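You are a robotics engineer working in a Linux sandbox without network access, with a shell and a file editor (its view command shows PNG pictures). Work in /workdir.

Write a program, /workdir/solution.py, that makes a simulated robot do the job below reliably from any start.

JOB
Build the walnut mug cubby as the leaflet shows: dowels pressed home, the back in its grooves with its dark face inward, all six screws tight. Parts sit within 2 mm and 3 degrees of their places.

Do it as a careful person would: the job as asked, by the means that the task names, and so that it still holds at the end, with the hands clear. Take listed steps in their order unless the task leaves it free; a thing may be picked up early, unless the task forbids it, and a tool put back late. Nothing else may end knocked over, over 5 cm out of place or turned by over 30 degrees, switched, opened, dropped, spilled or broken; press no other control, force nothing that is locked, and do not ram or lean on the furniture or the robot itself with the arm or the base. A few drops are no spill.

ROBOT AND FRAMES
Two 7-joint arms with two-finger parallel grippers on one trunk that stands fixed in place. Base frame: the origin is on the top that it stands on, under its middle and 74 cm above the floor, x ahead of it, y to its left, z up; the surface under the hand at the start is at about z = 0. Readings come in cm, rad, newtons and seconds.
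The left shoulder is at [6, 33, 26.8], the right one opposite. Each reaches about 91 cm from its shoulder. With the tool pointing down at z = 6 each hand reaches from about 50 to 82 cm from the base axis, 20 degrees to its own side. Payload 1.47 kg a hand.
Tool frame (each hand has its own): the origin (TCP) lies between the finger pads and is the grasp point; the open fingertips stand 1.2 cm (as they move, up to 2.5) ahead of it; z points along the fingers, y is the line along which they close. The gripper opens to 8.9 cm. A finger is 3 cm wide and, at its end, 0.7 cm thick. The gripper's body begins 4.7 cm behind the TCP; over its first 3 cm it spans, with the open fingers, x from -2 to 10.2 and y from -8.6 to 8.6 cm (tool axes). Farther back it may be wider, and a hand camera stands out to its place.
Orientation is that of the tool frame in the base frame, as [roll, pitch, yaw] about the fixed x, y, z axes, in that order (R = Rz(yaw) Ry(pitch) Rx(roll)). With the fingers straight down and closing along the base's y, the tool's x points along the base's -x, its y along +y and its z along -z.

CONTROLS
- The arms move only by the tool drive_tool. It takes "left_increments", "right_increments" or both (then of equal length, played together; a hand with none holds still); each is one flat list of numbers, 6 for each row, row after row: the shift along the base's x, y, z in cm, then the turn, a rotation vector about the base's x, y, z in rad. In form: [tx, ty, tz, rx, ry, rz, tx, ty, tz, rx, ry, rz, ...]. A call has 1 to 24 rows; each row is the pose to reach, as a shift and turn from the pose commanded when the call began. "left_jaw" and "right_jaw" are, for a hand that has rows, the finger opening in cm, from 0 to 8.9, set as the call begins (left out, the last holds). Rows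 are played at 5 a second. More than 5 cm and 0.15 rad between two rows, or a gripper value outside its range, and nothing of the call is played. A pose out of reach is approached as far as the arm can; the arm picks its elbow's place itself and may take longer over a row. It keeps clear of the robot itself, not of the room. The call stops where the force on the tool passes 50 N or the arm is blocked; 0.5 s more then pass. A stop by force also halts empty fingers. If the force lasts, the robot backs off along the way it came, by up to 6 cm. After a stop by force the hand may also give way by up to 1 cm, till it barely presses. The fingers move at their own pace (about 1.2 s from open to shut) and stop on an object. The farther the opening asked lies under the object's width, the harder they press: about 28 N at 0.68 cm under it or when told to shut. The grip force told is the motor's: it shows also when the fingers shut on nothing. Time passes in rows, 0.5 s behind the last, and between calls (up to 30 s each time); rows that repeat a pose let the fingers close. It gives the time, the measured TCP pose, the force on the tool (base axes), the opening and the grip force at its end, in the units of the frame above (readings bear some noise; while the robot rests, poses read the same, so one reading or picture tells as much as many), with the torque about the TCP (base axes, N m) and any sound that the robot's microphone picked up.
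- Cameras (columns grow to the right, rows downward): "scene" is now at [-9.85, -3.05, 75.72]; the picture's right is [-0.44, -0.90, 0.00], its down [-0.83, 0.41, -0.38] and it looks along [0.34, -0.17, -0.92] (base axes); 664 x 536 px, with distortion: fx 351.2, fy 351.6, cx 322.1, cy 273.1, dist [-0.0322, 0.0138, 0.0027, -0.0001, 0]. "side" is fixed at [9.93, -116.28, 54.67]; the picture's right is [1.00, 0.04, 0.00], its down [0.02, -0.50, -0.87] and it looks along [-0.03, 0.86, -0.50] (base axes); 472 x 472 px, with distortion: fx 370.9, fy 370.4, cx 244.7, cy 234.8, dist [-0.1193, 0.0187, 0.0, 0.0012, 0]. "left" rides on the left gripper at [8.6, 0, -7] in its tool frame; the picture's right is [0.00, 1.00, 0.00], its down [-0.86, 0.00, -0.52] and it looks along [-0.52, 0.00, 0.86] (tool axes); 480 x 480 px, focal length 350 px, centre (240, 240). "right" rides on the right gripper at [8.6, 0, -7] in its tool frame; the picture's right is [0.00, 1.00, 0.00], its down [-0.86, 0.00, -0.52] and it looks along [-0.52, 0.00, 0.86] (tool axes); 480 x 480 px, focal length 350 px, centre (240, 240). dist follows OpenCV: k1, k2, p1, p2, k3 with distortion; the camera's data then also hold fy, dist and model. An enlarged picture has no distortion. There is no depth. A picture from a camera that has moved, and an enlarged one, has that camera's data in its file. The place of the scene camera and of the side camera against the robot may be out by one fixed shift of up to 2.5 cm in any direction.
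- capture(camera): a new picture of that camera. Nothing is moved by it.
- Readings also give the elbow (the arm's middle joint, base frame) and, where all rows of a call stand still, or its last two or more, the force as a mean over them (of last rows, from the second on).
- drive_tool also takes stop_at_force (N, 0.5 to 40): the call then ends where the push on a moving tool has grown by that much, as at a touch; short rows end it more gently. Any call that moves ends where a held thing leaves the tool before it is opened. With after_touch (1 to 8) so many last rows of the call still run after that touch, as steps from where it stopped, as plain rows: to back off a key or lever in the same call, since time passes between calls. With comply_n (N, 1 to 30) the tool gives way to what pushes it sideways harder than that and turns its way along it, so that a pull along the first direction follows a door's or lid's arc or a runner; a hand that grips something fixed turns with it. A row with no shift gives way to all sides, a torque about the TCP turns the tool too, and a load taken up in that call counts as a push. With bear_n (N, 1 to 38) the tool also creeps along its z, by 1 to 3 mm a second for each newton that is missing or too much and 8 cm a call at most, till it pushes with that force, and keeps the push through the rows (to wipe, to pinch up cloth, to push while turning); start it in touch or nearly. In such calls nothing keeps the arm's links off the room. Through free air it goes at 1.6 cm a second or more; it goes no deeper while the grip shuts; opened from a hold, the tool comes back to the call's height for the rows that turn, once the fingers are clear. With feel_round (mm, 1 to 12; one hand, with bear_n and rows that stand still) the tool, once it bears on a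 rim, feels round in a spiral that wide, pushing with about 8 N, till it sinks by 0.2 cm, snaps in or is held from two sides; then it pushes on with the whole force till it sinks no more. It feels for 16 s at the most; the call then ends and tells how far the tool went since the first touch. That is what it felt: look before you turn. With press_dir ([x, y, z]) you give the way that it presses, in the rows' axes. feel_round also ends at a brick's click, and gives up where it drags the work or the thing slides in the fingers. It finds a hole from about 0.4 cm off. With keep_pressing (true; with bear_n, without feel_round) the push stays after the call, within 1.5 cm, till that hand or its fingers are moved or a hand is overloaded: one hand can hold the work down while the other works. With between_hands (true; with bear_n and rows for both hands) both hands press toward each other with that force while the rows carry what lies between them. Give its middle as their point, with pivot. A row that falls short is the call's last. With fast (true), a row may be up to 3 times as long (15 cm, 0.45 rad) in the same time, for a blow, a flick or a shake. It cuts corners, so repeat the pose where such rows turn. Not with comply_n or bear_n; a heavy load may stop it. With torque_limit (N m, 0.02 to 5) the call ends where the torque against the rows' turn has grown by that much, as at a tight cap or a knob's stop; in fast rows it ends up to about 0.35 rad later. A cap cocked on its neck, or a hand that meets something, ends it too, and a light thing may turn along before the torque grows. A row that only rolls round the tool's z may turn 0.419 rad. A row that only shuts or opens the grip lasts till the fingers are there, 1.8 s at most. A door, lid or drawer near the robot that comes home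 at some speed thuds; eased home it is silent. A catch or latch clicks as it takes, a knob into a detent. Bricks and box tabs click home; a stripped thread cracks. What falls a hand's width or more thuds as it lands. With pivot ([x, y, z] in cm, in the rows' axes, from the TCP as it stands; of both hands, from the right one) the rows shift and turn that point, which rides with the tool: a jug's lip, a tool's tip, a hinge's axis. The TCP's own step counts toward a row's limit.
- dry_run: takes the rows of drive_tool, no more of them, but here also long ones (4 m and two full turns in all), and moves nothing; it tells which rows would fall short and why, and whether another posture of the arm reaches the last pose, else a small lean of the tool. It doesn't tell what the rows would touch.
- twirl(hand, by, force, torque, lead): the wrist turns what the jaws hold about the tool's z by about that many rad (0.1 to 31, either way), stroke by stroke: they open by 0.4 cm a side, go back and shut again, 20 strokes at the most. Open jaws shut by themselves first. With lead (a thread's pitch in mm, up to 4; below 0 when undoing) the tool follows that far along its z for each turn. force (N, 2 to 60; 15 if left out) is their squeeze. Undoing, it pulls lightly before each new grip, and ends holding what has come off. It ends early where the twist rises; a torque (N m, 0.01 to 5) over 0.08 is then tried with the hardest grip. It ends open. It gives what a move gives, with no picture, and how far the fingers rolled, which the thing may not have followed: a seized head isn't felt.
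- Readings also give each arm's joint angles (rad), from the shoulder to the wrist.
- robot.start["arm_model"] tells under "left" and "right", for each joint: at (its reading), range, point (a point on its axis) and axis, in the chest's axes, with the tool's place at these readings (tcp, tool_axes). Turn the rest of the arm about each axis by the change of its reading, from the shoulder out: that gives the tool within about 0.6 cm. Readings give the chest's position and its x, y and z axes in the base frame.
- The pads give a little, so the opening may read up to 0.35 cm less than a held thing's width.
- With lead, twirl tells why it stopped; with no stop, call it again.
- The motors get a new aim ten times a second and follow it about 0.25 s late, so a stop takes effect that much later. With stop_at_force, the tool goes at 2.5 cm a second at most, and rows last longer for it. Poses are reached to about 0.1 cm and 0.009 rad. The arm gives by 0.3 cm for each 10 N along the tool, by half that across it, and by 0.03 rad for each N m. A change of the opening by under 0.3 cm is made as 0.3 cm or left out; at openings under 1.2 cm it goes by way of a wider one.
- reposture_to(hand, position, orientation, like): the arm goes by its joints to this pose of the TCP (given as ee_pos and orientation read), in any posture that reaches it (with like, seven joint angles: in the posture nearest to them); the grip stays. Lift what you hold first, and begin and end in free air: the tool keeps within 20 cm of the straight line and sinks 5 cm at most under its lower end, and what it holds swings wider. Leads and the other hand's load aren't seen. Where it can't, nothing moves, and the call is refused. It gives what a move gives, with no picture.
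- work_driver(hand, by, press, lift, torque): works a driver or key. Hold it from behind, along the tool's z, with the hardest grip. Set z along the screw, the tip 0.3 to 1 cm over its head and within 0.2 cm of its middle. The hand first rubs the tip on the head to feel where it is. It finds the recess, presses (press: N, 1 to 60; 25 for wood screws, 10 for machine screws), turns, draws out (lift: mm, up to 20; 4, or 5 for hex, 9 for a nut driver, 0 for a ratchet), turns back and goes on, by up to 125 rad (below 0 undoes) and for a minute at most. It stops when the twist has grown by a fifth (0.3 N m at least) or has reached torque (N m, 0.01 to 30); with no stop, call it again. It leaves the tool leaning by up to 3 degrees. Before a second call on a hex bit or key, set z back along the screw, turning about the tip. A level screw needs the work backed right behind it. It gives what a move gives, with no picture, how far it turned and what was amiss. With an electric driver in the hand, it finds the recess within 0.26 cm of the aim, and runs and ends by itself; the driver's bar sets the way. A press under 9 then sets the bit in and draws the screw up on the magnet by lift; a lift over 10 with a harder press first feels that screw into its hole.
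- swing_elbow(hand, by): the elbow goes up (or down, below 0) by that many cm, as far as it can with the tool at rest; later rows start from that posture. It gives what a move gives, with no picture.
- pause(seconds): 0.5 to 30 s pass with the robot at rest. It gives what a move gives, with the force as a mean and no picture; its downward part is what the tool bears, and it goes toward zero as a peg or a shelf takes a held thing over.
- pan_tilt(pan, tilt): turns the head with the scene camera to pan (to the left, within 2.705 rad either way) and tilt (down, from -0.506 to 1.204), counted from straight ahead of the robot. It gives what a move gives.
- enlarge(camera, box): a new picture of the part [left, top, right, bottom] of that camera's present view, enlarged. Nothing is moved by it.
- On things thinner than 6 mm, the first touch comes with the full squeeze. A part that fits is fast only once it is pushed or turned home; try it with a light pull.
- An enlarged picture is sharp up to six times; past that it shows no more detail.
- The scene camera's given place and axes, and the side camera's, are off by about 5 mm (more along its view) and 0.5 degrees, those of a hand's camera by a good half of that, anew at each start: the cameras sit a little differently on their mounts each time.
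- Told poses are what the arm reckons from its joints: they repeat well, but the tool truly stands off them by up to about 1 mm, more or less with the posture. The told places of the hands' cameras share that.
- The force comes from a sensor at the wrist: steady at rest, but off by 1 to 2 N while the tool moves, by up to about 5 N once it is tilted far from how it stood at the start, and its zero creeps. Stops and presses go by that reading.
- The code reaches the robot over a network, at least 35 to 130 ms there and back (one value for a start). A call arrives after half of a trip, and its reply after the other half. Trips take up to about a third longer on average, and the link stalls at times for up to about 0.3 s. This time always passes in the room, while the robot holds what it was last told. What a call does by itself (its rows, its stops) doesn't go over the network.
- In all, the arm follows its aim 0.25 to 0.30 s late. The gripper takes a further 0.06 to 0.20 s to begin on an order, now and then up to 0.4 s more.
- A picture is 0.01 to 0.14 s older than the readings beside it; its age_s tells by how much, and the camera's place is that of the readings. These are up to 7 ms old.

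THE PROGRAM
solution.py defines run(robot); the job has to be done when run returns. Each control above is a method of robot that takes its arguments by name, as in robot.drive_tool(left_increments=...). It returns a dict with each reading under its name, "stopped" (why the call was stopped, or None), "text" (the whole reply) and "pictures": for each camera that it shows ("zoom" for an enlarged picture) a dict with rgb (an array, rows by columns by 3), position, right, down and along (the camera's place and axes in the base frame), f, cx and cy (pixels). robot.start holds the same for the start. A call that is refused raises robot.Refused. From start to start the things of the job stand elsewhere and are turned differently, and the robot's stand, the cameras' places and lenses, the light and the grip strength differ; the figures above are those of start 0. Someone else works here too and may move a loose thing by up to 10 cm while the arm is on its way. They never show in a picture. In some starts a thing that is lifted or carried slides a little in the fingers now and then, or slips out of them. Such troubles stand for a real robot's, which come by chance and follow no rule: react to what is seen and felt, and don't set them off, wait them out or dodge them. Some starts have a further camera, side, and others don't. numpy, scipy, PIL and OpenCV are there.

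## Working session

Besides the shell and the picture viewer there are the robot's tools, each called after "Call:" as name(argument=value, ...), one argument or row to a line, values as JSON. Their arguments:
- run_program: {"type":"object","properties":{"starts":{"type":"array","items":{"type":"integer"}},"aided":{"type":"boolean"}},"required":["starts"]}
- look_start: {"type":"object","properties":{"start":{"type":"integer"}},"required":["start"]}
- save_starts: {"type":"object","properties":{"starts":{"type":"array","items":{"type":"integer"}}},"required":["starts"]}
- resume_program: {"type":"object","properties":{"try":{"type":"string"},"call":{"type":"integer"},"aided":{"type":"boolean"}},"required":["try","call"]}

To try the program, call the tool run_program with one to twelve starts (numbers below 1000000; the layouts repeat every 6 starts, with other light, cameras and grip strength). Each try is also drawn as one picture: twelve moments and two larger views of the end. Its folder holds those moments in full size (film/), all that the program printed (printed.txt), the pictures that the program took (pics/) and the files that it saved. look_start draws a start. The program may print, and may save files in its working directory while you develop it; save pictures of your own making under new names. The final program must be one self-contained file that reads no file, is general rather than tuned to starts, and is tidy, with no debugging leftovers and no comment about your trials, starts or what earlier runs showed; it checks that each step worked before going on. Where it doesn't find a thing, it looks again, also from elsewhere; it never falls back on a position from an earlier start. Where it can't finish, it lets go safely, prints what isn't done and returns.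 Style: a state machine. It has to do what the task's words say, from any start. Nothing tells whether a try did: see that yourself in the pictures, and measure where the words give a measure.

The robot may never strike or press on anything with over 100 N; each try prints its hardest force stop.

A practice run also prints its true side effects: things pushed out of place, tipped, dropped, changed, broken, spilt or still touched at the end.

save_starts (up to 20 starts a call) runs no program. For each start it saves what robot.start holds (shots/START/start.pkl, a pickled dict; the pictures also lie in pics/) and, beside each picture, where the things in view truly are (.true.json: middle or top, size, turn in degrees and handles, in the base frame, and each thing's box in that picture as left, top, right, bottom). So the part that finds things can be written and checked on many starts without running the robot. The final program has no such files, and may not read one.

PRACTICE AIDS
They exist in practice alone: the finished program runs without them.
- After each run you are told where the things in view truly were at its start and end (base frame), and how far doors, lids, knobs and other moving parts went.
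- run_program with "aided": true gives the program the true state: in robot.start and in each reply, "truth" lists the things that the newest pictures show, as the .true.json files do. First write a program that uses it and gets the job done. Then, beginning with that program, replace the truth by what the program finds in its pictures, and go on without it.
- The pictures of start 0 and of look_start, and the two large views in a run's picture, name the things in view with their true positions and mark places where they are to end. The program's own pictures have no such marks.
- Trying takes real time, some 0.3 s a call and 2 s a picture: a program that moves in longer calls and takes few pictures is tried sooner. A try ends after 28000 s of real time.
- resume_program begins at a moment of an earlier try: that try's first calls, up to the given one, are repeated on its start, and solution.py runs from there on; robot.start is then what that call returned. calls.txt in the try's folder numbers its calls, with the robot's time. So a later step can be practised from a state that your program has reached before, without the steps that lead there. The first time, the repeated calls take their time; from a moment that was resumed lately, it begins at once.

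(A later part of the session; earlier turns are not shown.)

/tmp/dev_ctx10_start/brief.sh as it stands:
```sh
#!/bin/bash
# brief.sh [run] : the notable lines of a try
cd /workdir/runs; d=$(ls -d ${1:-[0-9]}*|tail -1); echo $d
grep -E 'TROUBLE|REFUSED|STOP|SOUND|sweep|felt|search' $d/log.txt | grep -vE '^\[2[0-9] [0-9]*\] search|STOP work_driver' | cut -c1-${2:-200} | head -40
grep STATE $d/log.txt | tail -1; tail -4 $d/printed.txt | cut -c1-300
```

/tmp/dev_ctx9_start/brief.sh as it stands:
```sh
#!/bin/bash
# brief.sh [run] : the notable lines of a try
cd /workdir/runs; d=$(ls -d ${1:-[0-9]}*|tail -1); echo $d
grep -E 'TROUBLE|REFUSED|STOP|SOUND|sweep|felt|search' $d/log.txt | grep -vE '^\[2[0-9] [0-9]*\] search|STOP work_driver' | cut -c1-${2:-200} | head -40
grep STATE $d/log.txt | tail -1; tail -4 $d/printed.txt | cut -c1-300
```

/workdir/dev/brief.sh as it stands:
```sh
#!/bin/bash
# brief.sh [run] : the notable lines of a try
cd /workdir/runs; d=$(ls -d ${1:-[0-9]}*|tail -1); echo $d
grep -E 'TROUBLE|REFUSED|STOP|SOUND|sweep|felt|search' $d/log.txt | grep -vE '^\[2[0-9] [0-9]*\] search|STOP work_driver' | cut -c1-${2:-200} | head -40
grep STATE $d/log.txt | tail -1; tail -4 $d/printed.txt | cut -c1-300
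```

```bash
cd /workdir/dev; for s in 61 84 76 82 83 80; do ./brief.sh 075_start$s 220; echo; done
```

```text
075_start61
[31 44] search rack (27.03 68.44 0.00 | 4.41) 0.878
[31 44] search cubby (22.00 27.25 0.00 | 0.00) 0.925
[31 44] search driver (30.62 -13.91 0.00 | 0.00) 0.576
[31 44] search block (31.06 -9.88 0.00 | 0.00) 0.848
[31 44] search stand (9.81 -5.16 0.00 | -4.72) 0.732
[31 44] search leaflet (58.25 22.50 0.00 | -9.76) 0.936
[58 99] search cubby (28.62 24.04 0.00 | 1.54) 0.915
[465 819] STOP drive_tool stopped in row 5 (left hand): the held thing left the tool; the commanded pose is now the measured one [-0.5 -0.1  0.1] [ 0.3 -0.3 -0.6]
[465 821] TROUBLE lift_board what the left hand held has slipped out stopped in row 5 (left hand): the held thing left the tool; the commanded pose is now the measured one
[485 845] TROUBLE fetch_board the divider isn't seen in the rack None
[504 868] TROUBLE fetch_board the divider isn't seen in the rack None
[523 891] TROUBLE fetch_board the divider isn't seen in the rack None
[536 908] TROUBLE fetch_board the divider isn't seen in the rack None
[555 932] TROUBLE fetch_board the divider isn't seen in the rack None
[555 932] STATE fetch_board divider [3.5 0.  1.6] real 854
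fetch_board: the divider isn't seen in the rack
fetch_board: the divider isn't seen in the rack
fetch_board: the divider isn't seen in the rack
Not done: 0 dowels and 6 screws; boards not in place: divider, back, top.

075_start84
[37 51] search rack (27.19 12.50 0.00 | 8.01) 0.874
[37 51] search cubby (21.00 -35.00 0.00 | 0.77) 0.919
[37 51] search driver (30.94 -74.38 0.00 | 0.00) 0.563
[37 51] search block (31.53 -70.19 0.00 | -0.06) 0.896
[37 51] search stand (6.53 -68.91 0.00 | -29.06) 0.795
[37 51] search leaflet (50.75 -36.56 0.00 | 7.91) 0.922
[65 112] search cubby (27.05 -24.98 0.00 | 2.31) 0.918
[308 550] felt [ 0.8   -0.232  1.06 ] None
[310 552] TROUBLE set_dowel the dowel doesn't find its hole None
[314 554] SOUND None thud
[314 554] STOP drive_tool stopped in row 10 (right hand): the held thing left the tool; the commanded pose is now the measured one [ 0.  -0.1  0.2] [-0.3  0.1 -0.1]
[314 557] TROUBLE set_dowel what the right hand held has slipped out stopped in row 10 (right hand): the held thing left the tool; the commanded pose is now the measured one
[315 558] STATE give_up right side [ -4.8 -16.2   1.6] real 542
set_dowel: the dowel doesn't find its hole
set_dowel: what the right hand held has slipped out
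Not done: 4 dowels and 6 screws; boards not in place: right side, divider, back, top.

075_start76
[33 45] search rack (22.34 65.31 0.00 | 7.21) 0.868
[33 45] search cubby (23.25 29.00 0.00 | 0.84) 0.917
[33 45] search driver (30.47 -14.22 0.00 | 0.00) 0.568
[33 45] search block (30.75 -9.88 0.00 | -0.88) 0.81
[33 45] search stand (10.91 -5.47 0.00 | -14.16) 0.761
[33 45] search leaflet (57.69 38.44 0.00 | -2.78) 0.937
[55 96] search cubby (28.46 23.92 0.00 | -1.48) 0.922
[175 275] STOP drive_tool stopped in row 10 (left hand): it sank and bears again, or is held from two sides; the commanded pose is now the measured one [ 1.1  0.5 -0.1] [ 0.1 -0.2 -0.1]
[175 279] felt [0.059 0.002 1.59 ] stopped in row 10 (left hand): it sank and bears again, or is held from two sides; the commanded pose is now the measured one
[187 292] STOP drive_tool stopped in row 1 (left hand): the force on the tool passed its limit at 50 N (the readings are from after the stop); the commanded pose is now the measured one [-0.2  0.8  4.6] [ 0.2 -0.2  0. ]
[1120 2291] STATE finish top [ 3.5  0.  21.5] real 2212
The cubby is built.

075_start82
[37 50] search rack (22.81 65.62 0.00 | 7.61) 0.849
[37 50] search cubby (24.00 29.25 0.00 | 0.71) 0.92
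[37 50] search driver (31.25 -14.38 0.00 | 0.00) 0.596
[37 50] search block (31.22 -10.50 0.00 | 0.00) 0.86
[37 50] search stand (11.38 -6.25 0.00 | -13.96) 0.769
[37 50] search leaflet (58.06 38.62 0.00 | -2.32) 0.943
[59 98] search cubby (28.66 24.45 0.00 | 1.54) 0.909
[136 216] STOP drive_tool stopped in row 10 (left hand): it sank and bears again, or is held from two sides; the commanded pose is now the measured one [0.2 0.3 0.7] [ 0.3 -0.2  0. ]
[136 224] felt [ 0.141 -0.219  0.89 ] stopped in row 10 (left hand): it sank and bears again, or is held from two sides; the commanded pose is now the measured one
[308 520] STOP drive_tool stopped in row 1 (left hand): the force on the tool passed its limit at 50 N (the readings are from after the stop); the commanded pose is now the measured one [-0.2  0.9  2.4] [ 0.1 -0.4 -0.1]
[435 765] STOP drive_tool stopped in row 1 (left hand): the force on the tool passed its limit at 50 N (the readings are from after the stop); the commanded pose is now the measured one [-0.4  0.4  1.9] [0.  0.1 0.1]
[1120 2306] STATE finish top [ 3.5  0.  21.5] real 2263
The cubby is built.

075_start83
[33 46] search rack (25.47 68.59 0.00 | 16.41) 0.894
[33 46] search cubby (21.00 25.50 0.00 | -6.17) 0.923
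[33 46] search driver (30.94 -14.22 0.00 | -3.01) 0.557
[33 46] search block (30.91 -10.34 0.00 | 0.00) 0.837
[33 46] search stand (14.34 -10.16 0.00 | 8.49) 0.784
[33 46] search leaflet (54.88 22.12 0.00 | -15.82) 0.925
[61 101] search cubby (28.16 23.49 0.00 | 10.79) 0.931
[286 496] felt [ 0.304 -0.419  1.04 ] None
[329 553] STOP drive_tool stopped in row 1 (left hand): the force on the tool passed its limit at 50 N (the readings are from after the stop); the commanded pose is now the measured one [-0.3 -0.4  0.4] [ 0.2  0.6 -0.1]
[329 554] TROUBLE press_dowel the left hand was stopped: stopped in row 1 (left hand): the force on the tool passed its limit at 50 N (the readings are from after the stop); the commanded pose is now the measured one sto
[487 839] STOP drive_tool stopped in row 10 (left hand): it sank and bears again, or is held from two sides; the commanded pose is now the measured one [-0.5 -0.2  0.5] [-0.1  0.3 -0.1]
[487 845] felt [ 0.091 -0.091  1.3  ] stopped in row 10 (left hand): it sank and bears again, or is held from two sides; the commanded pose is now the measured one
[1177 2276] STATE finish top [ 3.5  0.  21.5] real 2228
press_dowel: the left hand was stopped: stopped in row 1 (left hand): the force on the tool passed its limit at 50 N (the readings are from after the stop); the commanded pose is now the measured one
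The cubby is built.

075_start80
[33 44] search rack (21.25 68.28 0.00 | 5.57) 0.837
[33 44] search cubby (24.25 24.00 0.00 | 11.50) 0.916
[33 44] search driver (30.94 -19.06 0.00 | 0.00) 0.573
[33 44] search block (31.53 -14.72 0.00 | 0.00) 0.824
[33 44] search stand (10.75 -15.16 0.00 | 36.61) 0.781
[33 44] search leaflet (52.44 23.25 0.00 | 8.38) 0.881
[58 96] search cubby (28.50 23.55 0.00 | 23.06) 0.91
[76 122] search cubby (30.60 24.03 0.00 | 16.12) 0.908
[102 162] search cubby (28.50 23.21 0.00 | 9.19) 0.901
[1182 2293] TROUBLE return_driver the driver doesn't go into its hole None
[1209 2318] TROUBLE return_driver the driver doesn't go into its hole None
[1241 2350] STATE finish top [ 3.5  0.  21.5] real 2298
return_driver: the driver doesn't go into its hole
return_driver: the driver doesn't go into its hole
The cubby is built.
```

```bash
cd /workdir/dev; wc -l a_core.py kit.py b_vision.py c_table.py d_job.py xp.py; grep -n "^class \|    def " d_job.py
```

```text
   601 a_core.py
    66 kit.py
   379 b_vision.py
   243 c_table.py
   820 d_job.py
    78 xp.py
  2187 total
5:class Job(Table):
10:    def __init__(self, robot):
19:    def again(self):
23:    def nearby(self):
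27:    def enter(self, state):
34:    def next_step(self):
50:    def survey(self):
79:    def square_up(self):
109:    def calibrate(self):
116:        def camera(k):
128:    def sort_pins(self):
143:    def press_home(self, spot, R, force, sway=None):
166:    def upright_at(self, point):
171:    def height_at(self, point, force, start=1.5):
185:    def fetch_dowel(self):
202:    def set_dowel(self):
229:    def press_dowel(self):
240:    def fetch_board(self):
259:    def lift_board(self):
267:    def meeting(self, x, y, heading):
273:    def hand_over(self, giver, meetings, grip):
304:    def pass_foot(self):
308:    def pass_head(self):
312:    def set_upright(self):
321:        def sink(x, y):
347:    def sticks(self, hanging):
355:    def press_upright(self):
368:    def measure_back(self, reach=0.8):
374:    def back_at(self, lead, x, y, z, tilt):
380:    def start_back(self):
406:    def lower_back(self):
422:    def seat_back(self):
435:    def pass_top(self):
447:    def turn_top(self):
453:    def top_at(self, x, y, z):
456:    def measure_top(self):
460:    def way_out(self, T):
464:    def top_way(self, grip):
470:    def lay_top(self):
505:    def leave_top(self):
513:    def push_flush(self, point, direction):
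528:    def true_top(self):
545:    def fetch_driver(self):
571:    def lift_driver(self):
578:    def bit(self):
583:    def tip(self):
586:    def carry_driver(self, screw_on):
592:    def see_driver(self, expected, shift, tilt):
596:    def look_at_bit(self, *points):
610:    def bit_over(self, thing, point, above, headings=None, roll=0.0):
618:    def bit_to(self, T, above):
629:    def lower_bit(self, height, force, pace):
635:    def work_driver(self, **options):
643:    def fetch_screw(self):
665:    def drive_screw(self):
680:    def screw_dropped(self):
684:    def check_screw(self):
709:    def return_driver(self):
734:    def finish(self):
739:    def recover(self, state, trouble):
755:    def trace_lost(self):
757:        def over(thing, point):
783:    def set_down(self, hand):
798:    def give_up(self):
```

```bash
cd /workdir/dev; sed -n 1,370p d_job.py
```

```text
# ---------------------------------------------------------------- the job

class Job(Table):
    """The job's states. Each does one step, checks it and gives the next one; after a Trouble it is tried again."""

    TRIES = 6

    def __init__(self, robot):
        super().__init__(robot)
        self.dowels, self.screws = [], []
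        self.part = self.pin = self.hole = self.spot = self.lost = None
        self.holster = self.driver = self.screw_on = self.worked = self.stalled = None
        self.bit_error = np.zeros(3)
        self.visits, self.tries, self.pending, self.checked = Counter(), 0, self.calibrate, ["bottom"]

    @property
    def again(self):
        return self.tries > 1

    @property
    def nearby(self):
        """No shift for the first two tries, and after those a small one, which is another one each time."""
        return pose(0.16 * (0 * X, 0 * X, X, -X, Y, -Y)[(self.tries - 1) % 6])

    def enter(self, state):
        """Counts the tries at a state since the last progress, and gives up after too many."""
        key = state.__name__, len(self.built), len(self.filled)
        self.visits[key] += 1
        self.tries = self.visits[key]
        return state if self.tries <= self.TRIES else self.give_up

    def next_step(self):
        """Chooses the leaflet's next step."""
        self.checked = list(self.built)
        for self.part in PLACE:
            for self.hole in HOLES.get(self.part, ()):
                if self.hole not in self.filled:
                    return self.fetch_dowel
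            if self.part not in self.built:
                return self.fetch_board
        for self.hole in SCREW_HOLES:
            if self.hole not in self.filled:
                return self.fetch_screw if self.main.held else self.fetch_driver
        return self.return_driver if self.main.held else self.finish

    # getting ready

    def survey(self):
        """Both hands look over the whole table from above."""
        cell = self.cell
        left, right = cell.hands
        cell.boxes["unseen"] = [(pose((45, 0, 10)), (30, 100, 10)), (pose((50, 0, 13.5)), (25, 100, 13.5))]
        for hand in cell.hands:
            hand.jaw(WIDE_OPEN)
            hand.follow([shifted(hand.T, max(40 - hand.T[2, 3], 0) * Z)], 4.5)
        pictures = {left: [], right: []}
        for x, step in ((30, 0), (38, 14), (24, -14)):
            for hand, y in ((left, 66), (right, -2), (right, -34), (right, -66), (left, 34)):
                y = np.clip(y + step, -70, 70)
                hand.travel(viewpoint((x, y, 60), (x, y, 0), X))
                pictures[hand].append(hand.look().picture)
            for hand in cell.hands:
                hand.table_colour = table_colour([hand.view(picture) for picture in pictures[hand]])
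            views = [hand.view(picture) for hand in cell.hands for picture in pictures[hand]]
            for thing in SEARCH:
                if thing not in self.place and (thing != "block" or "driver" in self.place):
                    self.search(thing, views, self.place["driver"][:3, 3] if thing == "block" else None, 8.0)
            if len(self.place) == len(SEARCH):
                break
        else:
            raise Trouble("not found: " + ", ".join(thing for thing in SEARCH if thing not in self.place))
        del cell.boxes["unseen"]
        self.main, self.far = (left, right) if self.place["cubby"][1, 3] > 0 else (right, left)
        self.park(self.far)
        return self.square_up

    def square_up(self):
        """Slides the bottom to the building site under the shut fingertips."""
        hand = self.far if self.main.held else self.main
        for tolerance in np.linspace(0.6, 1.7, 12):
            self.find("cubby")
            spots, misses = self.off_site()
            log("site", self.building_site(), "cubby", self.place["cubby"], misses)
            if misses.max() < tolerance:
                return self.pending
            spot = spots[0] if misses[0] > 2.0 else spots[np.argmax(misses)]
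            start, goal = apply(self.place["cubby"], spot), apply(self.building_site(), spot)
            if hand is self.far:
                self.park(self.main)
            inward = unit((hand.base - start) * (1, 1, 0))
            presses = [aimed(start + 0.6 * Z, lean * inward - Z, turn(heading * Z) @ inward) @ pose((0, 0, -TIP))
                       for lean in (0.2, 0.35, 0.6) for heading in rad((180, 90, -90))]
            ways = [[shifted(press, 4 * Z), press, shifted(press, goal - start)] for press in presses]
            hand.jaw(0)
            above, press, end = ways[hand.choose(ways)]
            hand.travel(above, press, end)
            hand.line(shifted(press, Z))
            if hand.touch(shifted(press, -0.9 * Z), 4):
                hand.drive([hand.aim] * 4 + between(hand.aim, shifted(hand.aim, goal - start), 0.6, 0.1)[:20],
                           bear_n=14, press_dir=floats(-Z))
            hand.rise(6)
            hand.jaw(WIDE_OPEN)
            if hand is self.far:
                self.park(hand)
        raise Trouble("the bottom doesn't come to lie where it can be worked on")

    def calibrate(self):
        """Finds how the main hand's camera sits on its mount, from looks at the bottom from several sides."""
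        hand, T, views = self.main, self.place["cubby"], []
        for eye, up in (((0, 0, 36), X), ((13, 0, 30), X), ((3, 17, 30), Y), ((3, -17, 30), -Y)):
            hand.travel(viewpoint(apply(T, eye), apply(T, (0, 0, THICK)), up))
            views.append(hand.look())

        def camera(k):
            return lambda n: shifted(views[k].told @ moved(np.eye(4), n[3:9]), n[9 + 3 * k:12 + 3 * k])

        sightings = [sighting for k, view in enumerate(views) for sighting in self.sightings("cubby", view, camera(k))]
        fit = Fit(sightings, (1, 1, 0.05, *[0.3] * 3, *[0.006] * 3, *[0.04] * 3 * len(views)), 1.0)
        log("calibration", fit.numbers[:9], fit.supports, fit.doubt[:9])
        if min(fit.supports[::2]) < 0.5:
            return self.square_up
        hand.camera_error = moved(np.eye(4), fit.numbers[3:9])
        self.note("cubby", T @ flat(*fit.numbers[:3]))
        return self.sort_pins

    def sort_pins(self):
        """Tells the screws in the stand from the dowels by their colour."""
        self.find("stand")
        heads = apply(self.place["stand"], [(*pin, SCREW_HEAD) for pin in PINS])
        view = self.main.look(heads)
        redness = sample(view.red, view.project(heads))
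        order = np.argsort(redness)
        log("pins", redness)
        if redness[order[6]] - redness[order[5]] < 0.04:
            raise Trouble("the screws can't be told from the dowels")
        self.screws, self.dowels = [PINS[k] for k in order[:6]], [PINS[k] for k in order[6:]]
        return self.next_step()

    # pressing and feeling with the shut fingertips

    def press_home(self, spot, R, force, sway=None):
        """Presses down on a spot, rocking along `sway`; tells whether it went home."""
        hand, home = self.main, pose(spot, R) @ pose((0, 0, -TIP))
        hand.line(shifted(home, 2.6 * Z))
        hand.jaw(0)
        rest, stalls = hand.force, 0
        hand.touch(shifted(home, -0.3 * Z), 3, 0.3)
        for _ in range(20):
            before, push = hand.T[2, 3], hand.force - rest
            goal = shifted(hand.aim, np.r_[0.035 * push[:2], -np.clip(0.025 * (force + 2 - push[2]), -0.3, 0.6)])
            rows, firm = between(hand.aim, goal, 0.25, 0.1), push[2] > 0.8 * force
            if firm and sway is not None:
                rows += [shifted(goal, np.sin(k * np.pi / 4) * sway) for k in range(1, 17)] + [goal]
            stopped = hand.drive(rows)
            height = hand.T[2, 3] - home[2, 3]
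            log("   press", hand.force - rest, "height", height, stopped)
            stalls += firm and hand.T[2, 3] > before - 0.04
            if stopped or height < -0.8 or stalls > (height > 0.05) * 2:
                break
        log("pressed", height, hand.force - rest, stopped)
        hand.line(shifted(home, 3.5 * Z), 1.0)
        return -0.75 < height < 0.12

    def upright_at(self, point):
        """The tool's pose with the shut fingertips on a point of the cubby."""
        T = self.place["cubby"]
        return aimed(apply(T, point), -Z, T[:3, 0]) @ pose((0, 0, -TIP))

    def height_at(self, point, force, start=1.5):
        """How far above a point of the cubby the shut fingertips meet something, pushing with this force."""
        hand, home = self.main, self.upright_at(point)
        hand.jaw(0)
        hand.travel(shifted(home, (start + 3) * Z), home)
        hand.line(shifted(home, start * Z))
        hand.touch(shifted(home, -0.8 * Z), force, 0.2)
        height = hand.T[2, 3] - home[2, 3]
        log("height", point, height)
        hand.line(shifted(home, (start + 3) * Z))
        return height

    # the dowels

    def fetch_dowel(self):
        hand, stand = self.main, self.place["stand"]
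        self.pin = pin = min(self.dowels, key=lambda pin: np.linalg.norm(apply(stand, (*pin, 0)) - hand.base))
        headings = [heading + twist for twist in rad((0, 15, -15)) for heading in self.outward("stand", pin, 4)]
        hand.jaw(1.9)
        grip, _ = self.approach("stand", [flat(*pin, h, DOWEL_TOP - DOWEL / 2) @ DOWEL_GRIP for h in headings], 6)
        hand.line(drawn_back(grip, 1.8))
        hand.touch(grip, 5)
        if hand.T[2, 3] > grip[2, 3] + 0.35 or not hand.grasp(2 * DOWEL_HALF[0]):
            hand.jaw(1.9)
            hand.line(drawn_back(grip, 6))
            raise Trouble("the fingers don't get the dowel")
        hand.carry(inverse(hand.T) @ grip @ inverse(DOWEL_GRIP), DOWEL_HALF)
        self.dowels.remove(pin)
        hand.follow([shifted(hand.aim, 2.1 * Z), drawn_back(shifted(hand.aim, 2.1 * Z), 4)], 1.0)
        return self.set_dowel

    def set_dowel(self):
        """Puts the dowel into its hole as far as the fingers can push it."""
        hand, hole = self.main, self.hole
        rims = [flat(*hole[:2], heading, THICK + DOWEL / 2) @ inverse(hand.held[0])
                for heading in self.outward("cubby", hole, 12)]
        rim, view = self.approach("cubby", rims, 4)
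        slide = dowel_slide(view, view.tool @ hand.held[0])
        if abs(slide) > 0.15:
            hand.carry(hand.held[0] @ pose(-slide * Z), DOWEL_HALF)
            rim = shifted(rim, slide * Z)
        hand.line(shifted(rim, 0.5 * Z))
        hand.touch(shifted(rim, -0.9 * Z), 4, 0.15)
        log("sunk", rim[:3, 3] - hand.T[:3, 3])
        if hand.T[2, 3] > rim[2, 3] - 0.28:
            hand.bear(8, -Z, feel_round=4)
            log("felt", rim[:3, 3] - hand.T[:3, 3], self.cell.reply["stopped"])
        if hand.T[2, 3] > rim[2, 3] - 0.28 or np.linalg.norm((hand.T - rim)[:2, 3]) > 0.7:
            hand.rise(4)
            raise Trouble("the dowel doesn't find its hole")
        if hand.T[2, 3] > rim[2, 3] - 1.0:
            hand.touch(shifted(hand.aim, (rim[2, 3] - 1.4 - hand.T[2, 3]) * Z), 11, 0.1)
        log("pushed", rim[:3, 3] - hand.T[:3, 3])
        self.spot = inverse(self.place["cubby"]) @ pose((*(hand.T @ hand.held[0])[:2, 3], DOWEL_HOME), hand.aim[:3, :3])
        hand.release(2.0)
        hand.rise(2.5)
        return self.press_dowel

    def press_dowel(self):
        if self.again:
            self.approach("cubby", [self.spot @ pose((0, 0, -TIP))], 6)
        spot = self.place["cubby"] @ self.spot
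        if not self.press_home(spot[:3, 3], spot[:3, :3], 34 if self.again else 27):
            raise Trouble("the dowel isn't home")
        self.filled.append(self.hole)
        return self.next_step()

    # boards in the hands

    def fetch_board(self):
        hand, part = self.main, self.part
        thickness = 2 * min(HALF[part])
        self.find("rack")
        hand.jaw(thickness + 1.6)
        _, view = self.approach("rack", [in_rack(part) @ RACK_GRIP[part]], 12)
        grip = self.locate_in_rack(part, view) @ RACK_GRIP[part]
        hand.line(shifted(grip, 5 * Z))
        hand.touch(grip, 6)
        log("at board", hand.T[:3, 3] - grip[:3, 3])
        if hand.T[2, 3] > grip[2, 3] + 0.7 or not hand.grasp(thickness):
            hand.jaw(thickness + 1.6)
            hand.rise(8)
            raise Trouble(f"the fingers don't get the {part}")
        hand.carry(pose(apply(inverse(hand.T), grip[:3, 3]) * (1, 0, 1)) @ inverse(RACK_GRIP[part]), HALF[part])
        self.racked.remove(part)
        self.note("rack")
        return self.lift_board

    def lift_board(self):
        hand = self.main
        others = max(corners(*box)[:, 2].max() for box in self.shapes("rack"))
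        for height, pace in ((RACK_FLOOR + 5, 1.0), (others + 4, 2.0)):
            lowest = corners(*self.loads()[0])[:, 2].min()
            hand.rise(max(height - lowest, 0), pace)
        return {"back": self.start_back, "top": self.pass_top}.get(self.part, self.pass_foot)

    def meeting(self, x, y, heading):
        """A board's pose in the air between the arms, lying flat with its z toward the main arm's side."""
        side = self.main.side
        along, across = (np.array([np.cos(a), side * np.sin(a), 0]) for a in (rad(heading), rad(heading + 90)))
        return pose((x, y * side, 42), np.c_[across, np.cross(along, across), along])

    def hand_over(self, giver, meetings, grip):
        """The giver holds the board at one of the meetings, and the other hand takes it there by this grip."""
        taker = giver.other
        if giver.held:
            if self.again:
                self.park(taker)
            holds = [T @ inverse(giver.held[0]) for T in meetings]
            hold = holds[giver.choose([[T, drawn_back(T, 8)] for T in holds])]
            giver.travel(hold, drawn_back(hold, 8))
            T = giver.T @ giver.held[0] @ grip
            taker.jaw(4.5)
            taker.travel(shifted(drawn_back(T, 8), 7 * Z), drawn_back(T, 8), T)
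            views = [taker.look()]
            self.measure_held(giver, views)
            taker.line(drawn_back(giver.T @ giver.held[0] @ grip, 8))
            self.measure_held(giver, views + [taker.look()])
            board, half = giver.T @ giver.held[0], giver.held[1]
            T = board @ grip
            taker.line(drawn_back(T, 5))
            taker.touch(T, 6)
            log("took", apply(inverse(T), taker.T[:3, 3]), taker.force)
            if np.linalg.norm((taker.T - T)[:3, 3]) > 0.8 or not taker.grasp(THICK):
                taker.jaw(4.5)
                taker.line(drawn_back(T, 8))
                raise Trouble(f"the {taker.name} hand doesn't get the {self.part}")
            taker.carry(inverse(taker.T) @ board, half)
            giver.release(4.5)
        giver.line(drawn_back(giver.aim, 8))

    # the sides and the divider

    def pass_foot(self):
        self.hand_over(self.main, [self.meeting(43, 0, 75), self.meeting(43, -8, 60)], FOOT_GRIP)
        return self.pass_head

    def pass_head(self):
        self.hand_over(self.far, [self.meeting(43, 0, 90), self.meeting(43, -8, 90)], HEAD_GRIP)
        return self.set_upright

    def set_upright(self):
        """Sets a side or the divider on its dowels, and lets go only once it is stuck on them."""
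        hand, part, seat = self.main, self.part, pose(PLACE[self.part])
        self.park(self.far)
        aside = shifted(seat, (2.2, 4 * hand.side, 0) if part == "divider" else (0, 5 * np.sign(seat[1, 3]), 0))
        _, view = self.approach("cubby", [aside @ inverse(hand.held[0])], 4.0)
        self.measure_held(hand, [view, hand.look(apply(hand.T @ hand.held[0], np.array(HALF[part]) * (1, 0, -1)), 4)])
        on_dowels = self.place["cubby"] @ shifted(seat, (DOWEL_HOME - THICK) * Z) @ inverse(hand.held[0])

        def sink(x, y):
            T = shifted(on_dowels, self.place["cubby"][:3, :2] @ (x, y))
            hand.line(shifted(T, 1.2 * Z))
            hand.line(shifted(T, 0.5 * Z))
            hand.touch(shifted(T, -1.9 * Z), 9, 0.12)
            depth = T[2, 3] - hand.T[2, 3]
            log("sink", x, y, depth)
            return depth

        hanging = hand.weigh()
        beside_holes = sink(1.0, 0)
        for offset in ((0, 0), (0.13, 0), (-0.13, 0), (0, 0.12), (0, -0.12), (0.26, 0), (-0.26, 0)):
            if abs(beside_holes) > 0.6:
                break
            hand.rise(0.8)
            deep = sink(*offset) > beside_holes + 0.11
            hand.touch(shifted(hand.aim, -1.6 * Z), 16, 0.12)
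            log("second touch", on_dowels[:3, 3] - hand.T[:3, 3])
            deep = deep and on_dowels[2, 3] - hand.T[2, 3] > beside_holes + 0.36
            if deep or self.sticks(hanging):
                hand.release(4)
                self.add_part(part)
                return self.press_upright
        hand.rise(4, 0.5)
        raise Trouble(f"the {part} doesn't go onto its dowels")

    def sticks(self, hanging):
        """Whether a light pull finds more than the force with which the board hung free; if so, it is pushed back."""
        hand = self.main
        hand.drive([shifted(hand.aim, 0.3 * Z)])
        pull = hanging - hand.weigh()
        log("pull", pull, hand.T[2, 3] - hand.aim[2, 3])
        return pull > 1.3 and hand.touch(shifted(hand.aim, -1.6 * Z), 16, 0.12)

    def press_upright(self):
        hand, middle = self.main, (0, PLACE[self.part][1], UPPER)
        hand.rise(max(UPPER + TIP + 3 - hand.T[2, 3], 0))
        if self.again:
            self.approach("cubby", [inverse(self.place["cubby"]) @ self.upright_at(middle)], 8)
        T = self.place["cubby"]
        if not self.press_home(apply(T, middle), self.upright_at(middle)[:3, :3], 36, 0.6 * T[:3, 0]):
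            raise Trouble(f"the {self.part} isn't home")
        self.find("cubby")
        return self.next_step()

    # the back

    def measure_back(self, reach=0.8):
        """How deep the back's left and right corner lie in their grooves."""
        _, y, z = HALF["back"]
```

```bash
cd /workdir/dev; sed -n 700,820p d_job.py; cat kit.py
```

```text
                self.bit_to(T, height + 1)
                self.lower_bit(TOP - RECESS, 4, 0.15)
                self.main.rise(0.7)
                self.work_driver(by=60.0, press=30, lift=4)
                return self.check_screw
        del self.screws[0]
        self.filled.append(self.hole)
        return self.next_step()

    def return_driver(self):
        """Stands the driver in its hole in the block."""
        hand, hole = self.main, np.r_[self.holster[:2, 3], BLOCK_TOP]
        T, view = self.bit_over("block", hole, 14, [yaw_of(self.holster)])
        if self.screw_on:
            return self.drive_screw
        self.bit_to(T, 4)
        view = self.look_at_bit(T[:3, 3])
        off = spot_offset(view, T[:3, 3], BLOCK_HOLE, view.grey)
        T = T if off is None else shifted(T, off)
        self.bit_to(T @ self.nearby, 1)
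        height = self.lower_bit(DRIVER_TIP - 0.4, 6, 0.4)
        log("holstered", height - DRIVER_TIP, T[:3, 3] - apply(hand.T, self.tip), hand.force)
        if height > DRIVER_TIP + 1:
            hand.rise(14)
            raise Trouble("the driver doesn't go into its hole")
        hand.release(6.5)
        self.driver = None
        self.note("driver", flat(*T[:2, 3], yaw_of(T)))
        hand.rise(9)
        self.find_driver()
        return self.next_step()

    # the end

    def finish(self):
        self.main.jaw(WIDE_OPEN)
        self.park(self.main)
        print("The cubby is built.")

    def recover(self, state, trouble):
        """Gives the state to go on with after a step did not work out."""
        print(f"{state.__name__}: {trouble}")
        log("TROUBLE", state.__name__, trouble, self.cell.reply["stopped"])
        if state == self.give_up:
            return None
        if isinstance(trouble, Astray):
            self.pending = state
            return self.square_up
        if state == self.square_up and self.again:  # the bottom is worked on where it lies
            return self.pending
        if isinstance(trouble, Lost):
            self.lost = trouble
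            return self.trace_lost
        return state

    def trace_lost(self):
        """Goes on with a thing that slipped out over its old place or its new one; the next state checks it there."""
        def over(thing, point):
            return np.linalg.norm((apply(self.place[thing], point) - self.lost.spot)[:2]) < 1.5

        if self.lost.hand is self.main:
            self.main.rise(6)
        if "top" in self.built:
            self.driver = None
            if over("block", self.holster[:3, 3]):
                self.note("driver", self.place["block"] @ self.holster)
                return self.fetch_driver
        elif self.hole not in self.filled:
            if over("stand", (*self.pin, 0)):
                self.dowels.append(self.pin)
                return self.fetch_dowel
            if over("cubby", self.hole):
                self.spot = pose((*self.hole[:2], DOWEL_HOME), (inverse(self.place["cubby"]) @ self.main.aim)[:3, :3])
                return self.press_dowel
        elif over("rack", in_rack(self.part)[:3, 3]):
            self.racked.append(self.part)
            self.note("rack")
            return self.fetch_board
        elif over("cubby", PLACE[self.part]):
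            self.add_part(self.part)
            return {"back": self.seat_back, "top": self.leave_top}.get(self.part, self.press_upright)
        return self.give_up

    def set_down(self, hand):
        """Lays what a hand holds on a free part of the table."""
        ends, ways = sorted(self.place[thing][1, 3] for thing in ("rack", "block")), []
        for pitch in rad((35, 60, 90)):
            for spot in [(x, y, 0) for y in np.linspace(*ends, 7) for x in (20, 34, 48)]:
                away = unit(spot - hand.base)
                T = aimed(spot, np.cos(pitch) * away - np.sin(pitch) * Z, np.cross(Z, away))
                T = shifted(T, (hand.load[:, 3] - apply(T, hand.load[:, :3])[:, 2]).max() * Z)
                ways.append([shifted(T, 2 * Z), T, drawn_back(T, 7)])
        above, low, out = ways[hand.choose(ways)]
        hand.travel(above, low, out)
        hand.touch(shifted(low, -Z), 4)
        hand.release(WIDE_OPEN)
        hand.line(out)

    def give_up(self):
        """Puts down what the hands hold, takes them clear and tells what is left to do."""
        for hand in self.cell.hands:
            steps = [self.return_driver] * bool(hand.held and self.driver is not None)
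            for step in steps + [lambda: hand.held and self.set_down(hand), lambda: self.park(hand)]:
                try:
                    step()
                except (Trouble, self.cell.robot.Refused) as trouble:
                    print(f"While letting go: {trouble}")
        counts = [sum(hole not in self.filled for hole in holes) for holes in (sum(HOLES.values(), []), SCREW_HOLES)]
        parts = ", ".join(part for part in PLACE if part not in self.checked) or "none"
        print(f"Not done: {counts[0]} dowels and {counts[1]} screws; boards not in place: {parts}.")


def run(robot):
    job = Job(robot)
    state = job.survey
    while state:
        state = job.enter(state)
        try:
            state = state()
        except (Trouble, robot.Refused) as trouble:
            state = job.recover(state, trouble)

# ---------------------------------------------------------------- the kit
# The cubby's frame lies under the middle of its bottom: x toward its back, y to the left, z up.
# A part's frame lies in its middle, with the axes that it has in the finished cubby.

THICK, HEIGHT = 1.6, 18.3
UPPER = THICK + HEIGHT
BOARD_ROUNDING, DRIVER_ROUNDING = 0.12, 0.7
HALF = {"bottom": (7.5, 17, 0.8), "left side": (7.5, 0.8, 9.15), "right side": (7.5, 0.8, 9.15),
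        "divider": (6.85, 0.8, 9.15), "back": (0.15, 15.9, 9.65), "top": (7.5, 17, 0.8)}
PLACE = {"bottom": (0, 0, 0.8), "left side": (0, 16.2, 10.75), "right side": (0, -16.2, 10.75),
         "divider": (-0.65, 0, 10.75), "back": (6.57, 0, 10.75), "top": (0, 0, 20.7)}
HOLES = {part: [(x, PLACE[part][1], THICK) for x in (-4.8, 3.5)] for part in ("left side", "right side", "divider")}

# The rack's frame: x along its boards, y across them, z up from the table.
SLOT = {"back": -11.15, "right side": -6.0, "divider": -0.5, "left side": 5.0, "top": 11.0}
RACK_FLOOR = 0.8


def in_rack(part, slot=None):
    """The pose of a part in the rack's frame."""
    axes = {"back": np.c_[Y, -X, Z], "top": np.c_[Z, -X, -Y]}.get(part, np.c_[Z, -Y, X])
    return pose((0, SLOT[slot or part], RACK_FLOOR + (np.abs(axes) @ HALF[part])[2]), axes)


RACK_BASE = [(pose((0, 0, 0.4)), (7, 14.5, 0.4))] + [(pose((x, 0, 2)), (1.5, 14.5, 2)) for x in (-5.5, 5.5)]
STAND = (pose((0, 0, 1.55)), (3, 9, 1.55))
BLOCK = (pose((0, 0, 3.5)), (3.5, 9.5, 3.5))
DRIVER = (pose((0, 0, 15.9)), (2.1, 2.1, 6.7))
LEAFLET = [(x, y, z) for x, z in ((-9.65, 0), (9.65, 0), (6.5, 26.5)) for y in (-21, 21)]
LEAFLET_STEPS = [(pose((0.3 * z, 0, z + 2.2)), (9.65 - 0.3 * z, 21, 2.2)) for z in np.arange(6) * 4.4]
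STAND_PINS = (pose((0, 0, 3.8)), (1.9, 7.9, 0.7))
BLOCK_TOOLS = (pose((0, 0, 13.3)), (2, 6.5, 6.5))
HOLE_RADIUS = 0.39
PINS = [(x, y) for x in (-1.5, 1.5) for y in (-7.5, -4.5, -1.5, 1.5, 4.5, 7.5)]
SCREW_HEAD, DOWEL_TOP = 3.95, 4.5
DOWEL, DOWEL_HOME, DOWEL_HALF = 3.0, 3.5, (0.4, 0.4, 1.5)

# The tool's pose from a dowel's middle: it leans, so that the arm also reaches the holes near its own base.
DOWEL_GRIP = aimed((0, 0, 0.5), turn(rad(15) * Y) @ -Z, X) @ pose((-0.6, 0, -TIP))

# The tool's poses from a board's frame: in the rack, at the dowel end, and at the upper end.
# The grips are deep, but for that of the right side, where the taller back next to it is in the gripper's way.
RACK_GRIP = {"left side": aimed((5.0, 0, 1.5), -X, Z), "right side": aimed((8.1, 0, 1.5), -X, Z),
             "divider": aimed((4.4, 0, 1.5), -X, Z), "back": aimed((0, 0, 6.5), -Z, -Y),
             "top": aimed((5.0, 0, 0), -X, -Y)}
FOOT_GRIP = aimed((-1, 0, -7.65), Z, -X)
HEAD_GRIP = aimed((0.3, 0, 6.7), -Z, X)
TOP_SPREAD = (0.5, 0.1, 0.5, 0.03, 0.05, 0.02)

# Postures, high over the table, by which the wrist that holds the top turns round without its weight twisting it.
WRIST_TURN = [(0.9, -0.5, 0, 1.3, 0.2, 2.2, 2.4), (1.5, -0.4, 0, 1.5, -0.5, 1.8, -0.4),
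              (1.4, -0.3, 0, 1.6, -1.8, 1.0, -0.1), (0.9, -0.4, 0, 1.9, -2.5, 1.1, 0.4)]

DRIVER_LENGTH, DRIVER_TIP, DRIVER_HOLD = 22.0, 0.6, 2.5
DRIVER_TOP = DRIVER_TIP + DRIVER_LENGTH
SCREW, RECESS, HEAD_RADIUS, SHANK_RADIUS, TOP = 3.5, 0.25, 0.4, 0.2, UPPER + THICK
SCREW_HOLES = [(x, y, TOP) for y in (16.2, -16.2, 0) for x in (-4.8, 3.5)]

BLOCK_TOP, BLOCK_HOLE = 7.0, 0.55

# The driver's yellow body in its bit's frame, and the point of the tool about which it tilts in the fingers.
DRIVER_BODY, TILT_POINT = (pose((0, 0, -16.585)), (2.1, 2.1, 5.415)), np.array((0, 0, 1.2))

# How far the wrist turns by itself when the bit seeks a screw's recess.
SEEKING_TURN = 1.3
```

```bash
cd /workdir/dev; cat c_table.py
```

```text
# ---------------------------------------------------------------- the things on the table

class Table:
    """What is known of the things on the table, and the ways to look for them.

    The main hand is the one before which the kit lies; the other one is the far hand."""

    def __init__(self, robot):
        self.cell = Cell(robot)
        self.main, self.far = self.cell.hands
        self.place = {}
        self.racked, self.built, self.filled = list(SLOT), ["bottom"], []

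    def shapes(self, thing):
        """The boxes that a thing consists of, in its own frame."""
        if thing == "rack":
            return RACK_BASE + [(in_rack(part), HALF[part]) for part in self.racked]
        if thing == "cubby":
            return [(pose(PLACE[part]), HALF[part]) for part in self.built]
        return {"stand": [STAND], "block": [BLOCK], "driver": [DRIVER], "leaflet": LEAFLET_STEPS}[thing]

    def boxes(self, *things):
        return [(self.place[thing] @ T, half) for thing in things if thing in self.place
                for T, half in self.shapes(thing)]

    def loads(self):
        return [(hand.T @ hand.held[0], hand.held[1]) for hand in self.cell.hands if hand.held]

    def hiders(self, *but):
        return self.boxes(*(thing for thing in self.place if thing not in ("leaflet", *but)))

    def note(self, thing, T=None):
        """Keeps where a thing stands, for the arms to stay clear of it."""
        self.place[thing] = T = self.place[thing] if T is None else T
        extra = {"stand": [STAND_PINS], "block": [BLOCK_TOOLS]}.get(thing, [])
        self.cell.boxes[thing] = self.boxes(thing) + [(T @ B, half) for B, half in extra]

    def add_part(self, part):
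        self.built.append(part)
        self.note("cubby")

    def search(self, thing, views, near=None, within=13.0):
        """Looks for a thing's shape in the views, all over the table or near a point; tells whether it is there."""
        colour, low, high, yaws, spacing, least = SEARCH[thing]
        if near is not None:
            low, high = near[:2] - within, near[:2] + within
        solids = [LEAFLET] if thing == "leaflet" else [corners(*box) for box in self.shapes(thing)]
        hiders = self.boxes(*(other for other in ("rack", "driver") if other != thing)) + self.loads()
        hiders += self.boxes("block") if thing == "stand" else []
        T, score = Silhouettes(views, colour, solids, hiders).find(low, high, rad(yaws), spacing)
        log("search", thing, T, score)
        if score > least:
            self.note(thing, T)
        return score > least

    def sightings(self, thing, view, camera=None):
        """A thing's outline, and the cubby's free holes; the numbers are its shift and turn on the table."""
        T, hiders, shapes = self.place[thing], self.hiders(thing) + self.loads(), self.shapes(thing)
        if thing == "rack" and "back" in self.racked:  # the thin back may lean in its slot
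            B, half = shapes.pop(len(RACK_BASE) + self.racked.index("back"))
            hiders.append((T @ B, np.add(half, (0.8, 0, 0))))
        holes = SCREW_HOLES if "top" in self.built else [hole for part in HOLES for hole in HOLES[part]]
        holes = [hole for hole in holes if hole not in self.filled and thing == "cubby"]
        return [Sighting(view, lambda n: T @ flat(*n[:3]), shapes, hiders, rings, camera=camera)
                for rings in [None] + [ring_outline(holes, HOLE_RADIUS)] * bool(holes)]

    def track(self, thing, view, least=0.5, doubt=0.15):
        """Makes a thing's place exact; tells whether it stands about where it stood."""
        fit = Fit(self.sightings(thing, view), (0.5, 0.5, 0.03), 1.0)
        share = fit.share(0.25 if thing == "rack" else 0.1)
        log("track", thing, fit.numbers * (1, 1, 57.3), "share", share, fit.supports, "doubt", fit.doubt)
        if share < least or fit.doubt[:2].max() > doubt:
            return False
        self.note(thing, self.place[thing] @ flat(*fit.numbers))
        return True

    def find(self, thing):
        """Looks for a thing from high above, from several places if need be."""
        hand, middle = self.main, self.place[thing][:3, 3]
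        for offset in ((0, 0), (8, 8), (8, -8)):
            eye = np.r_[np.array([max(middle[0], 26), middle[1]]) + offset, 52 + 6 * ("top" in self.built)]
            options = [viewpoint(eye, middle, X)]
            if hand.held:  # the load hides the middle of the picture
                sides = [(self.place[thing] @ flat(0, 0, heading))[:3, 0] for heading in self.outward(thing, (0, 0), 6)]
                options = [aimed(np.r_[middle[:2] + np.divide(offset, 2), 48], -Z, side) for side in sides]
            hand.travel(options[hand.choose([[option] for option in options])])
            view = hand.look()
            if self.track(thing, view) or (self.search(thing, [view], middle) and self.track(thing, view)):
                return view
        raise Trouble(f"the {thing} is not to be seen")

    def find_driver(self):
        """Finds the middle and the turn of the driver's square upper end, from straight above."""
        hand = self.main
        for _ in range(4):
            T = self.place["driver"]
            hand.travel(viewpoint(T[:3, 3] + 50 * Z, T[:3, 3], X))
            view = hand.look(apply(T, (0, 0, DRIVER_TOP)), 6)
            patches = cv2.findContours(is_yellow(view).astype(np.uint8), cv2.RETR_EXTERNAL, cv2.CHAIN_APPROX_NONE)[0]
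            outline = max(patches, key=cv2.contourArea, default=np.zeros((1, 1, 2)))[:, 0] + 0.5
            middle, size, angle = cv2.minAreaRect(view.at_height(outline, DRIVER_TOP - 0.5)[:, :2].astype(np.float32))
            log("driver", middle, size, angle)
            if np.abs(np.subtract(size, 4.2)).max() < 0.35:
                self.note("driver", flat(*middle, yaw_of(T) + wrap(4 * (rad(angle) - yaw_of(T))) / 4))
                return
            if not self.search("driver", [hand.look()], T[:3, 3]):
                break
        raise Trouble("the driver is not to be seen")

    def approach(self, thing, options, above, roll=0.0):
        """Takes the main hand over the best of some poses in a thing's frame and looks; gives that pose and the view.

        At that pose the hand will have room to roll by this angle."""
        hand = self.main
        for least, doubt in ((0.5, 0.15), (0.4, 1), (0.3, 1), (0.3, 1)):
            targets = [self.place[thing] @ option for option in options]
            ways = [[drawn_back(T, above), T] + [T @ flat(0, 0, roll, z) for z in (0, -7) if roll] for T in targets]
            best = hand.choose(ways)
            hand.travel(*ways[best])
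            view = hand.look()
            if not self.track(thing, view, least, doubt):
                self.find(thing)
                if thing == "cubby" and len(self.built) == 1 and self.off_site()[1].max() > 2:
                    raise Astray("the bottom has been moved")
            elif np.linalg.norm((self.place[thing] @ options[best] - targets[best])[:3, 3]) < 1.2:
                return self.place[thing] @ options[best], view
        raise Trouble(f"the {thing} doesn't keep its place")

    def outward(self, thing, point, count):
        """Headings in a thing's frame, those first that point away from the main arm's base."""
        away = np.array(point[:2]) - apply(inverse(self.place[thing]), self.main.base)[:2]
        return sorted(np.arange(count) * 2 * np.pi / count, key=lambda h: -away @ (np.cos(h), np.sin(h)))

    def watch(self, hand, target, eyes):
        """Takes a hand's camera to one of some eyes, with their upward sides; y counts toward the main arm's side."""
        T = self.place["cubby"] @ np.diag((1, self.main.side, 1, 1))
        options = [viewpoint(apply(T, eye), apply(T, target), T[:3, :3] @ up) for eye, up in eyes]
        hand.travel(options[hand.choose([[option] for option in options])])

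    def park(self, hand):
        """Takes a hand up and away, with its arm's broad shoulder turned from where the other one works."""
        away = np.array((24, 8 * hand.side, 47) if hand is self.main else (-14, 52 * hand.side, 40))
        posture = hand.travel(aimed(hand.base + away, -Z, away))
        if abs(hand.q[0] - posture[0]) > 0.2:
            hand.reposture(posture)

    def building_site(self):
        """Where both arms can work on the cubby and nothing stands in its way."""
        side, others = self.main.side, self.boxes("rack", "block", "stand", "leaflet")
        rim = np.array([(x, y, 1) for x in np.linspace(-7.5, 7.5, 5) for y in np.linspace(-17, 17, 9)])

        def cost(T):
            gap = min(box_distance(apply(T, rim), B, half).min() for B, half in others)
            reach = np.linalg.norm(apply(T, (-4.8, 16.2 * side, 0)) - self.main.base)
            off_best = np.hypot(T[0, 3] - 28.5, (T[1, 3] - 24 * side) / 1.5)
            return off_best + 2 * max(3.5 - gap, 0) + 2 * max(16.5 - reach, 0)

        sites = [flat(x, y * side, rad(32.5 - x) * side)
                 for x in np.arange(26.5, 30, 0.5) for y in np.arange(20, 28, 0.5)]
        return min(sites, key=cost)

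    def off_site(self):
        """The middle and the ends of the bottom's face, and how far each lies from its place on the building site."""
        spots = np.array([(0, 0, THICK), (0, 11, THICK), (0, -11, THICK)])
        return spots, np.linalg.norm(apply(self.building_site(), spots) - apply(self.place["cubby"], spots), axis=1)

    def locate_in_rack(self, part, view):
        """The pose of one board in the rack, where it has some play."""
        rack, slot = self.place["rack"], pose((0, SLOT[part], 2))
        in_slot = inverse(slot) @ in_rack(part)
        others = [(rack @ B, half) for B, half in RACK_BASE + [(in_rack(p), HALF[p]) for p in self.racked if p != part]]
        for slide in (0, 1.5, -1.5, 3, -3):
            board = Sighting(view, lambda n: rack @ slot @ moved(pose(slide * X), n[:6]) @ in_slot,
                             [(np.eye(4), HALF[part])], others + self.boxes("cubby"))
            fit = Fit([board], (0.5, 0.15, 0.05, 0.03, 0.002, 0.015), 1.3)
            log("in rack", part, slide, fit.numbers, fit.support, fit.doubt)
            if fit.share(0.2) > max(0.48, 0.33 + fit.doubt[0]):
                return board.place(fit.numbers)
        raise Trouble(f"the {part} isn't seen in the rack")

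    def measure_held(self, holder, views):
        """Finds how a board lies in a hand, which these views show."""
        (T, half), tool = holder.held, holder.tool_in(views[0])
        best, found = 0.6, None
        wide_searches = [(3.5, 1.5, twist) for twist in (0, 0.2, -0.2, 0.4, -0.4, 0.6, -0.6)]
        for reach, slide, twist in [(2.0, 0.4, 0), *wide_searches]:
            B = pose(R=turn(twist * Y)) @ T
            sightings = [Sighting(view, lambda n: tool @ moved(np.eye(4), n[:6]) @ B, [(np.eye(4), half)],
                                  self.hiders(), image=view.unwooden + 0.12 * view.grey) for view in views]
            fit = Fit(sightings, (slide, 0.15, slide, 0.015, 0.08, 0.008), reach)
            share = fit.share(0.08)
            log("held", holder.name, twist, fit.numbers, "share", share, fit.support, "doubt", fit.doubt)
            if share > best + 0.1 * (found is not None):
                best, found = share, moved(np.eye(4), fit.numbers) @ B
            if best > 0.75:
                break
        if found is None:
            raise Trouble(f"the board isn't seen in the {holder.name} hand")
        holder.carry(found, half)
        if np.linalg.norm((found - T)[:3, 3]) > 3:
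            raise Trouble(f"the board has shifted in the {holder.name} hand")

    def measure_over(self, holder, spread, reach, cubby_spread=(0.2, 0.2, 0.006)):
        """The other hand's camera sees how a board lies in the holder's fingers; gives its pose in the cubby."""
        T, tool, (B, half), view = self.place["cubby"], holder.T, holder.held, holder.other.look()
        gripper = [(tool @ pose((0, 0, -3)), (1.7, 2.3, 5.7)), (tool @ pose((0, 0, -12)), (6, 6, 8))]
        mount = np.repeat((0.3, 0.006), 3) * (1 if holder is self.main else 0.1)

        def camera(n):
            return view.T @ moved(np.eye(4), n[9:15])

        board = Sighting(view, lambda n: tool @ moved(np.eye(4), n[:6]) @ B, [(np.eye(4), half)],
                         self.hiders("driver") + gripper, camera=camera)
        cubby = Sighting(view, lambda n: T @ flat(*n[6:9]), self.shapes("cubby"),
                         self.hiders("cubby", "driver") + self.loads() + gripper, camera=camera)
        fit = Fit([board, cubby], (*spread, *cubby_spread, *mount), reach)
        relative = inverse(cubby.place(fit.numbers)) @ board.place(fit.numbers)
        log("over", fit.numbers[:9], fit.supports, cubby.expected, relative, fit.doubt[:9])
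        if fit.supports[0] < 0.5 or (fit.supports[1] < 0.5 and cubby.expected > 20 and cubby_spread[0] > 0.01):
            raise Trouble("the board isn't seen over the cubby")
        holder.carry(moved(np.eye(4), fit.numbers[:6]) @ B, half)
        self.note("cubby", cubby.place(fit.numbers))
        return relative

    def measure_laid_top(self):
        """The shift and turn by which the loose top lies off the uprights, as seen from behind and from one end."""
        T, views = self.place["cubby"], []
        for eyes in ([((22, 10, 45), X)], [((0, 25, 48), Y), ((4, 25, 48), X)]):
            self.watch(self.main, (0, 0, 15), eyes)
            views.append(self.main.look())
        *frame, top = self.shapes("cubby")
        groups = ((lambda n: T @ flat(*n[:3]), frame, [top]),
                  (lambda n: T @ flat(*n[:3]) @ flat(*n[3:6]), [top], frame))
        sightings = [Sighting(view, place, boxes, self.hiders("cubby") + [(T @ B, half) for B, half in rest])
                     for view in views for place, boxes, rest in groups]
        fit = Fit(sightings, (0.3, 0.3, 0.01, 0.5, 0.5, 0.02), 1.5)
        log("laid top", fit.numbers, fit.supports, fit.doubt)
        if fit.share(0.15) < 0.6:
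            raise Trouble("the top isn't seen on the cubby")
        self.note("cubby", T @ flat(*fit.numbers[:3]))
        return fit.numbers[3:]
```

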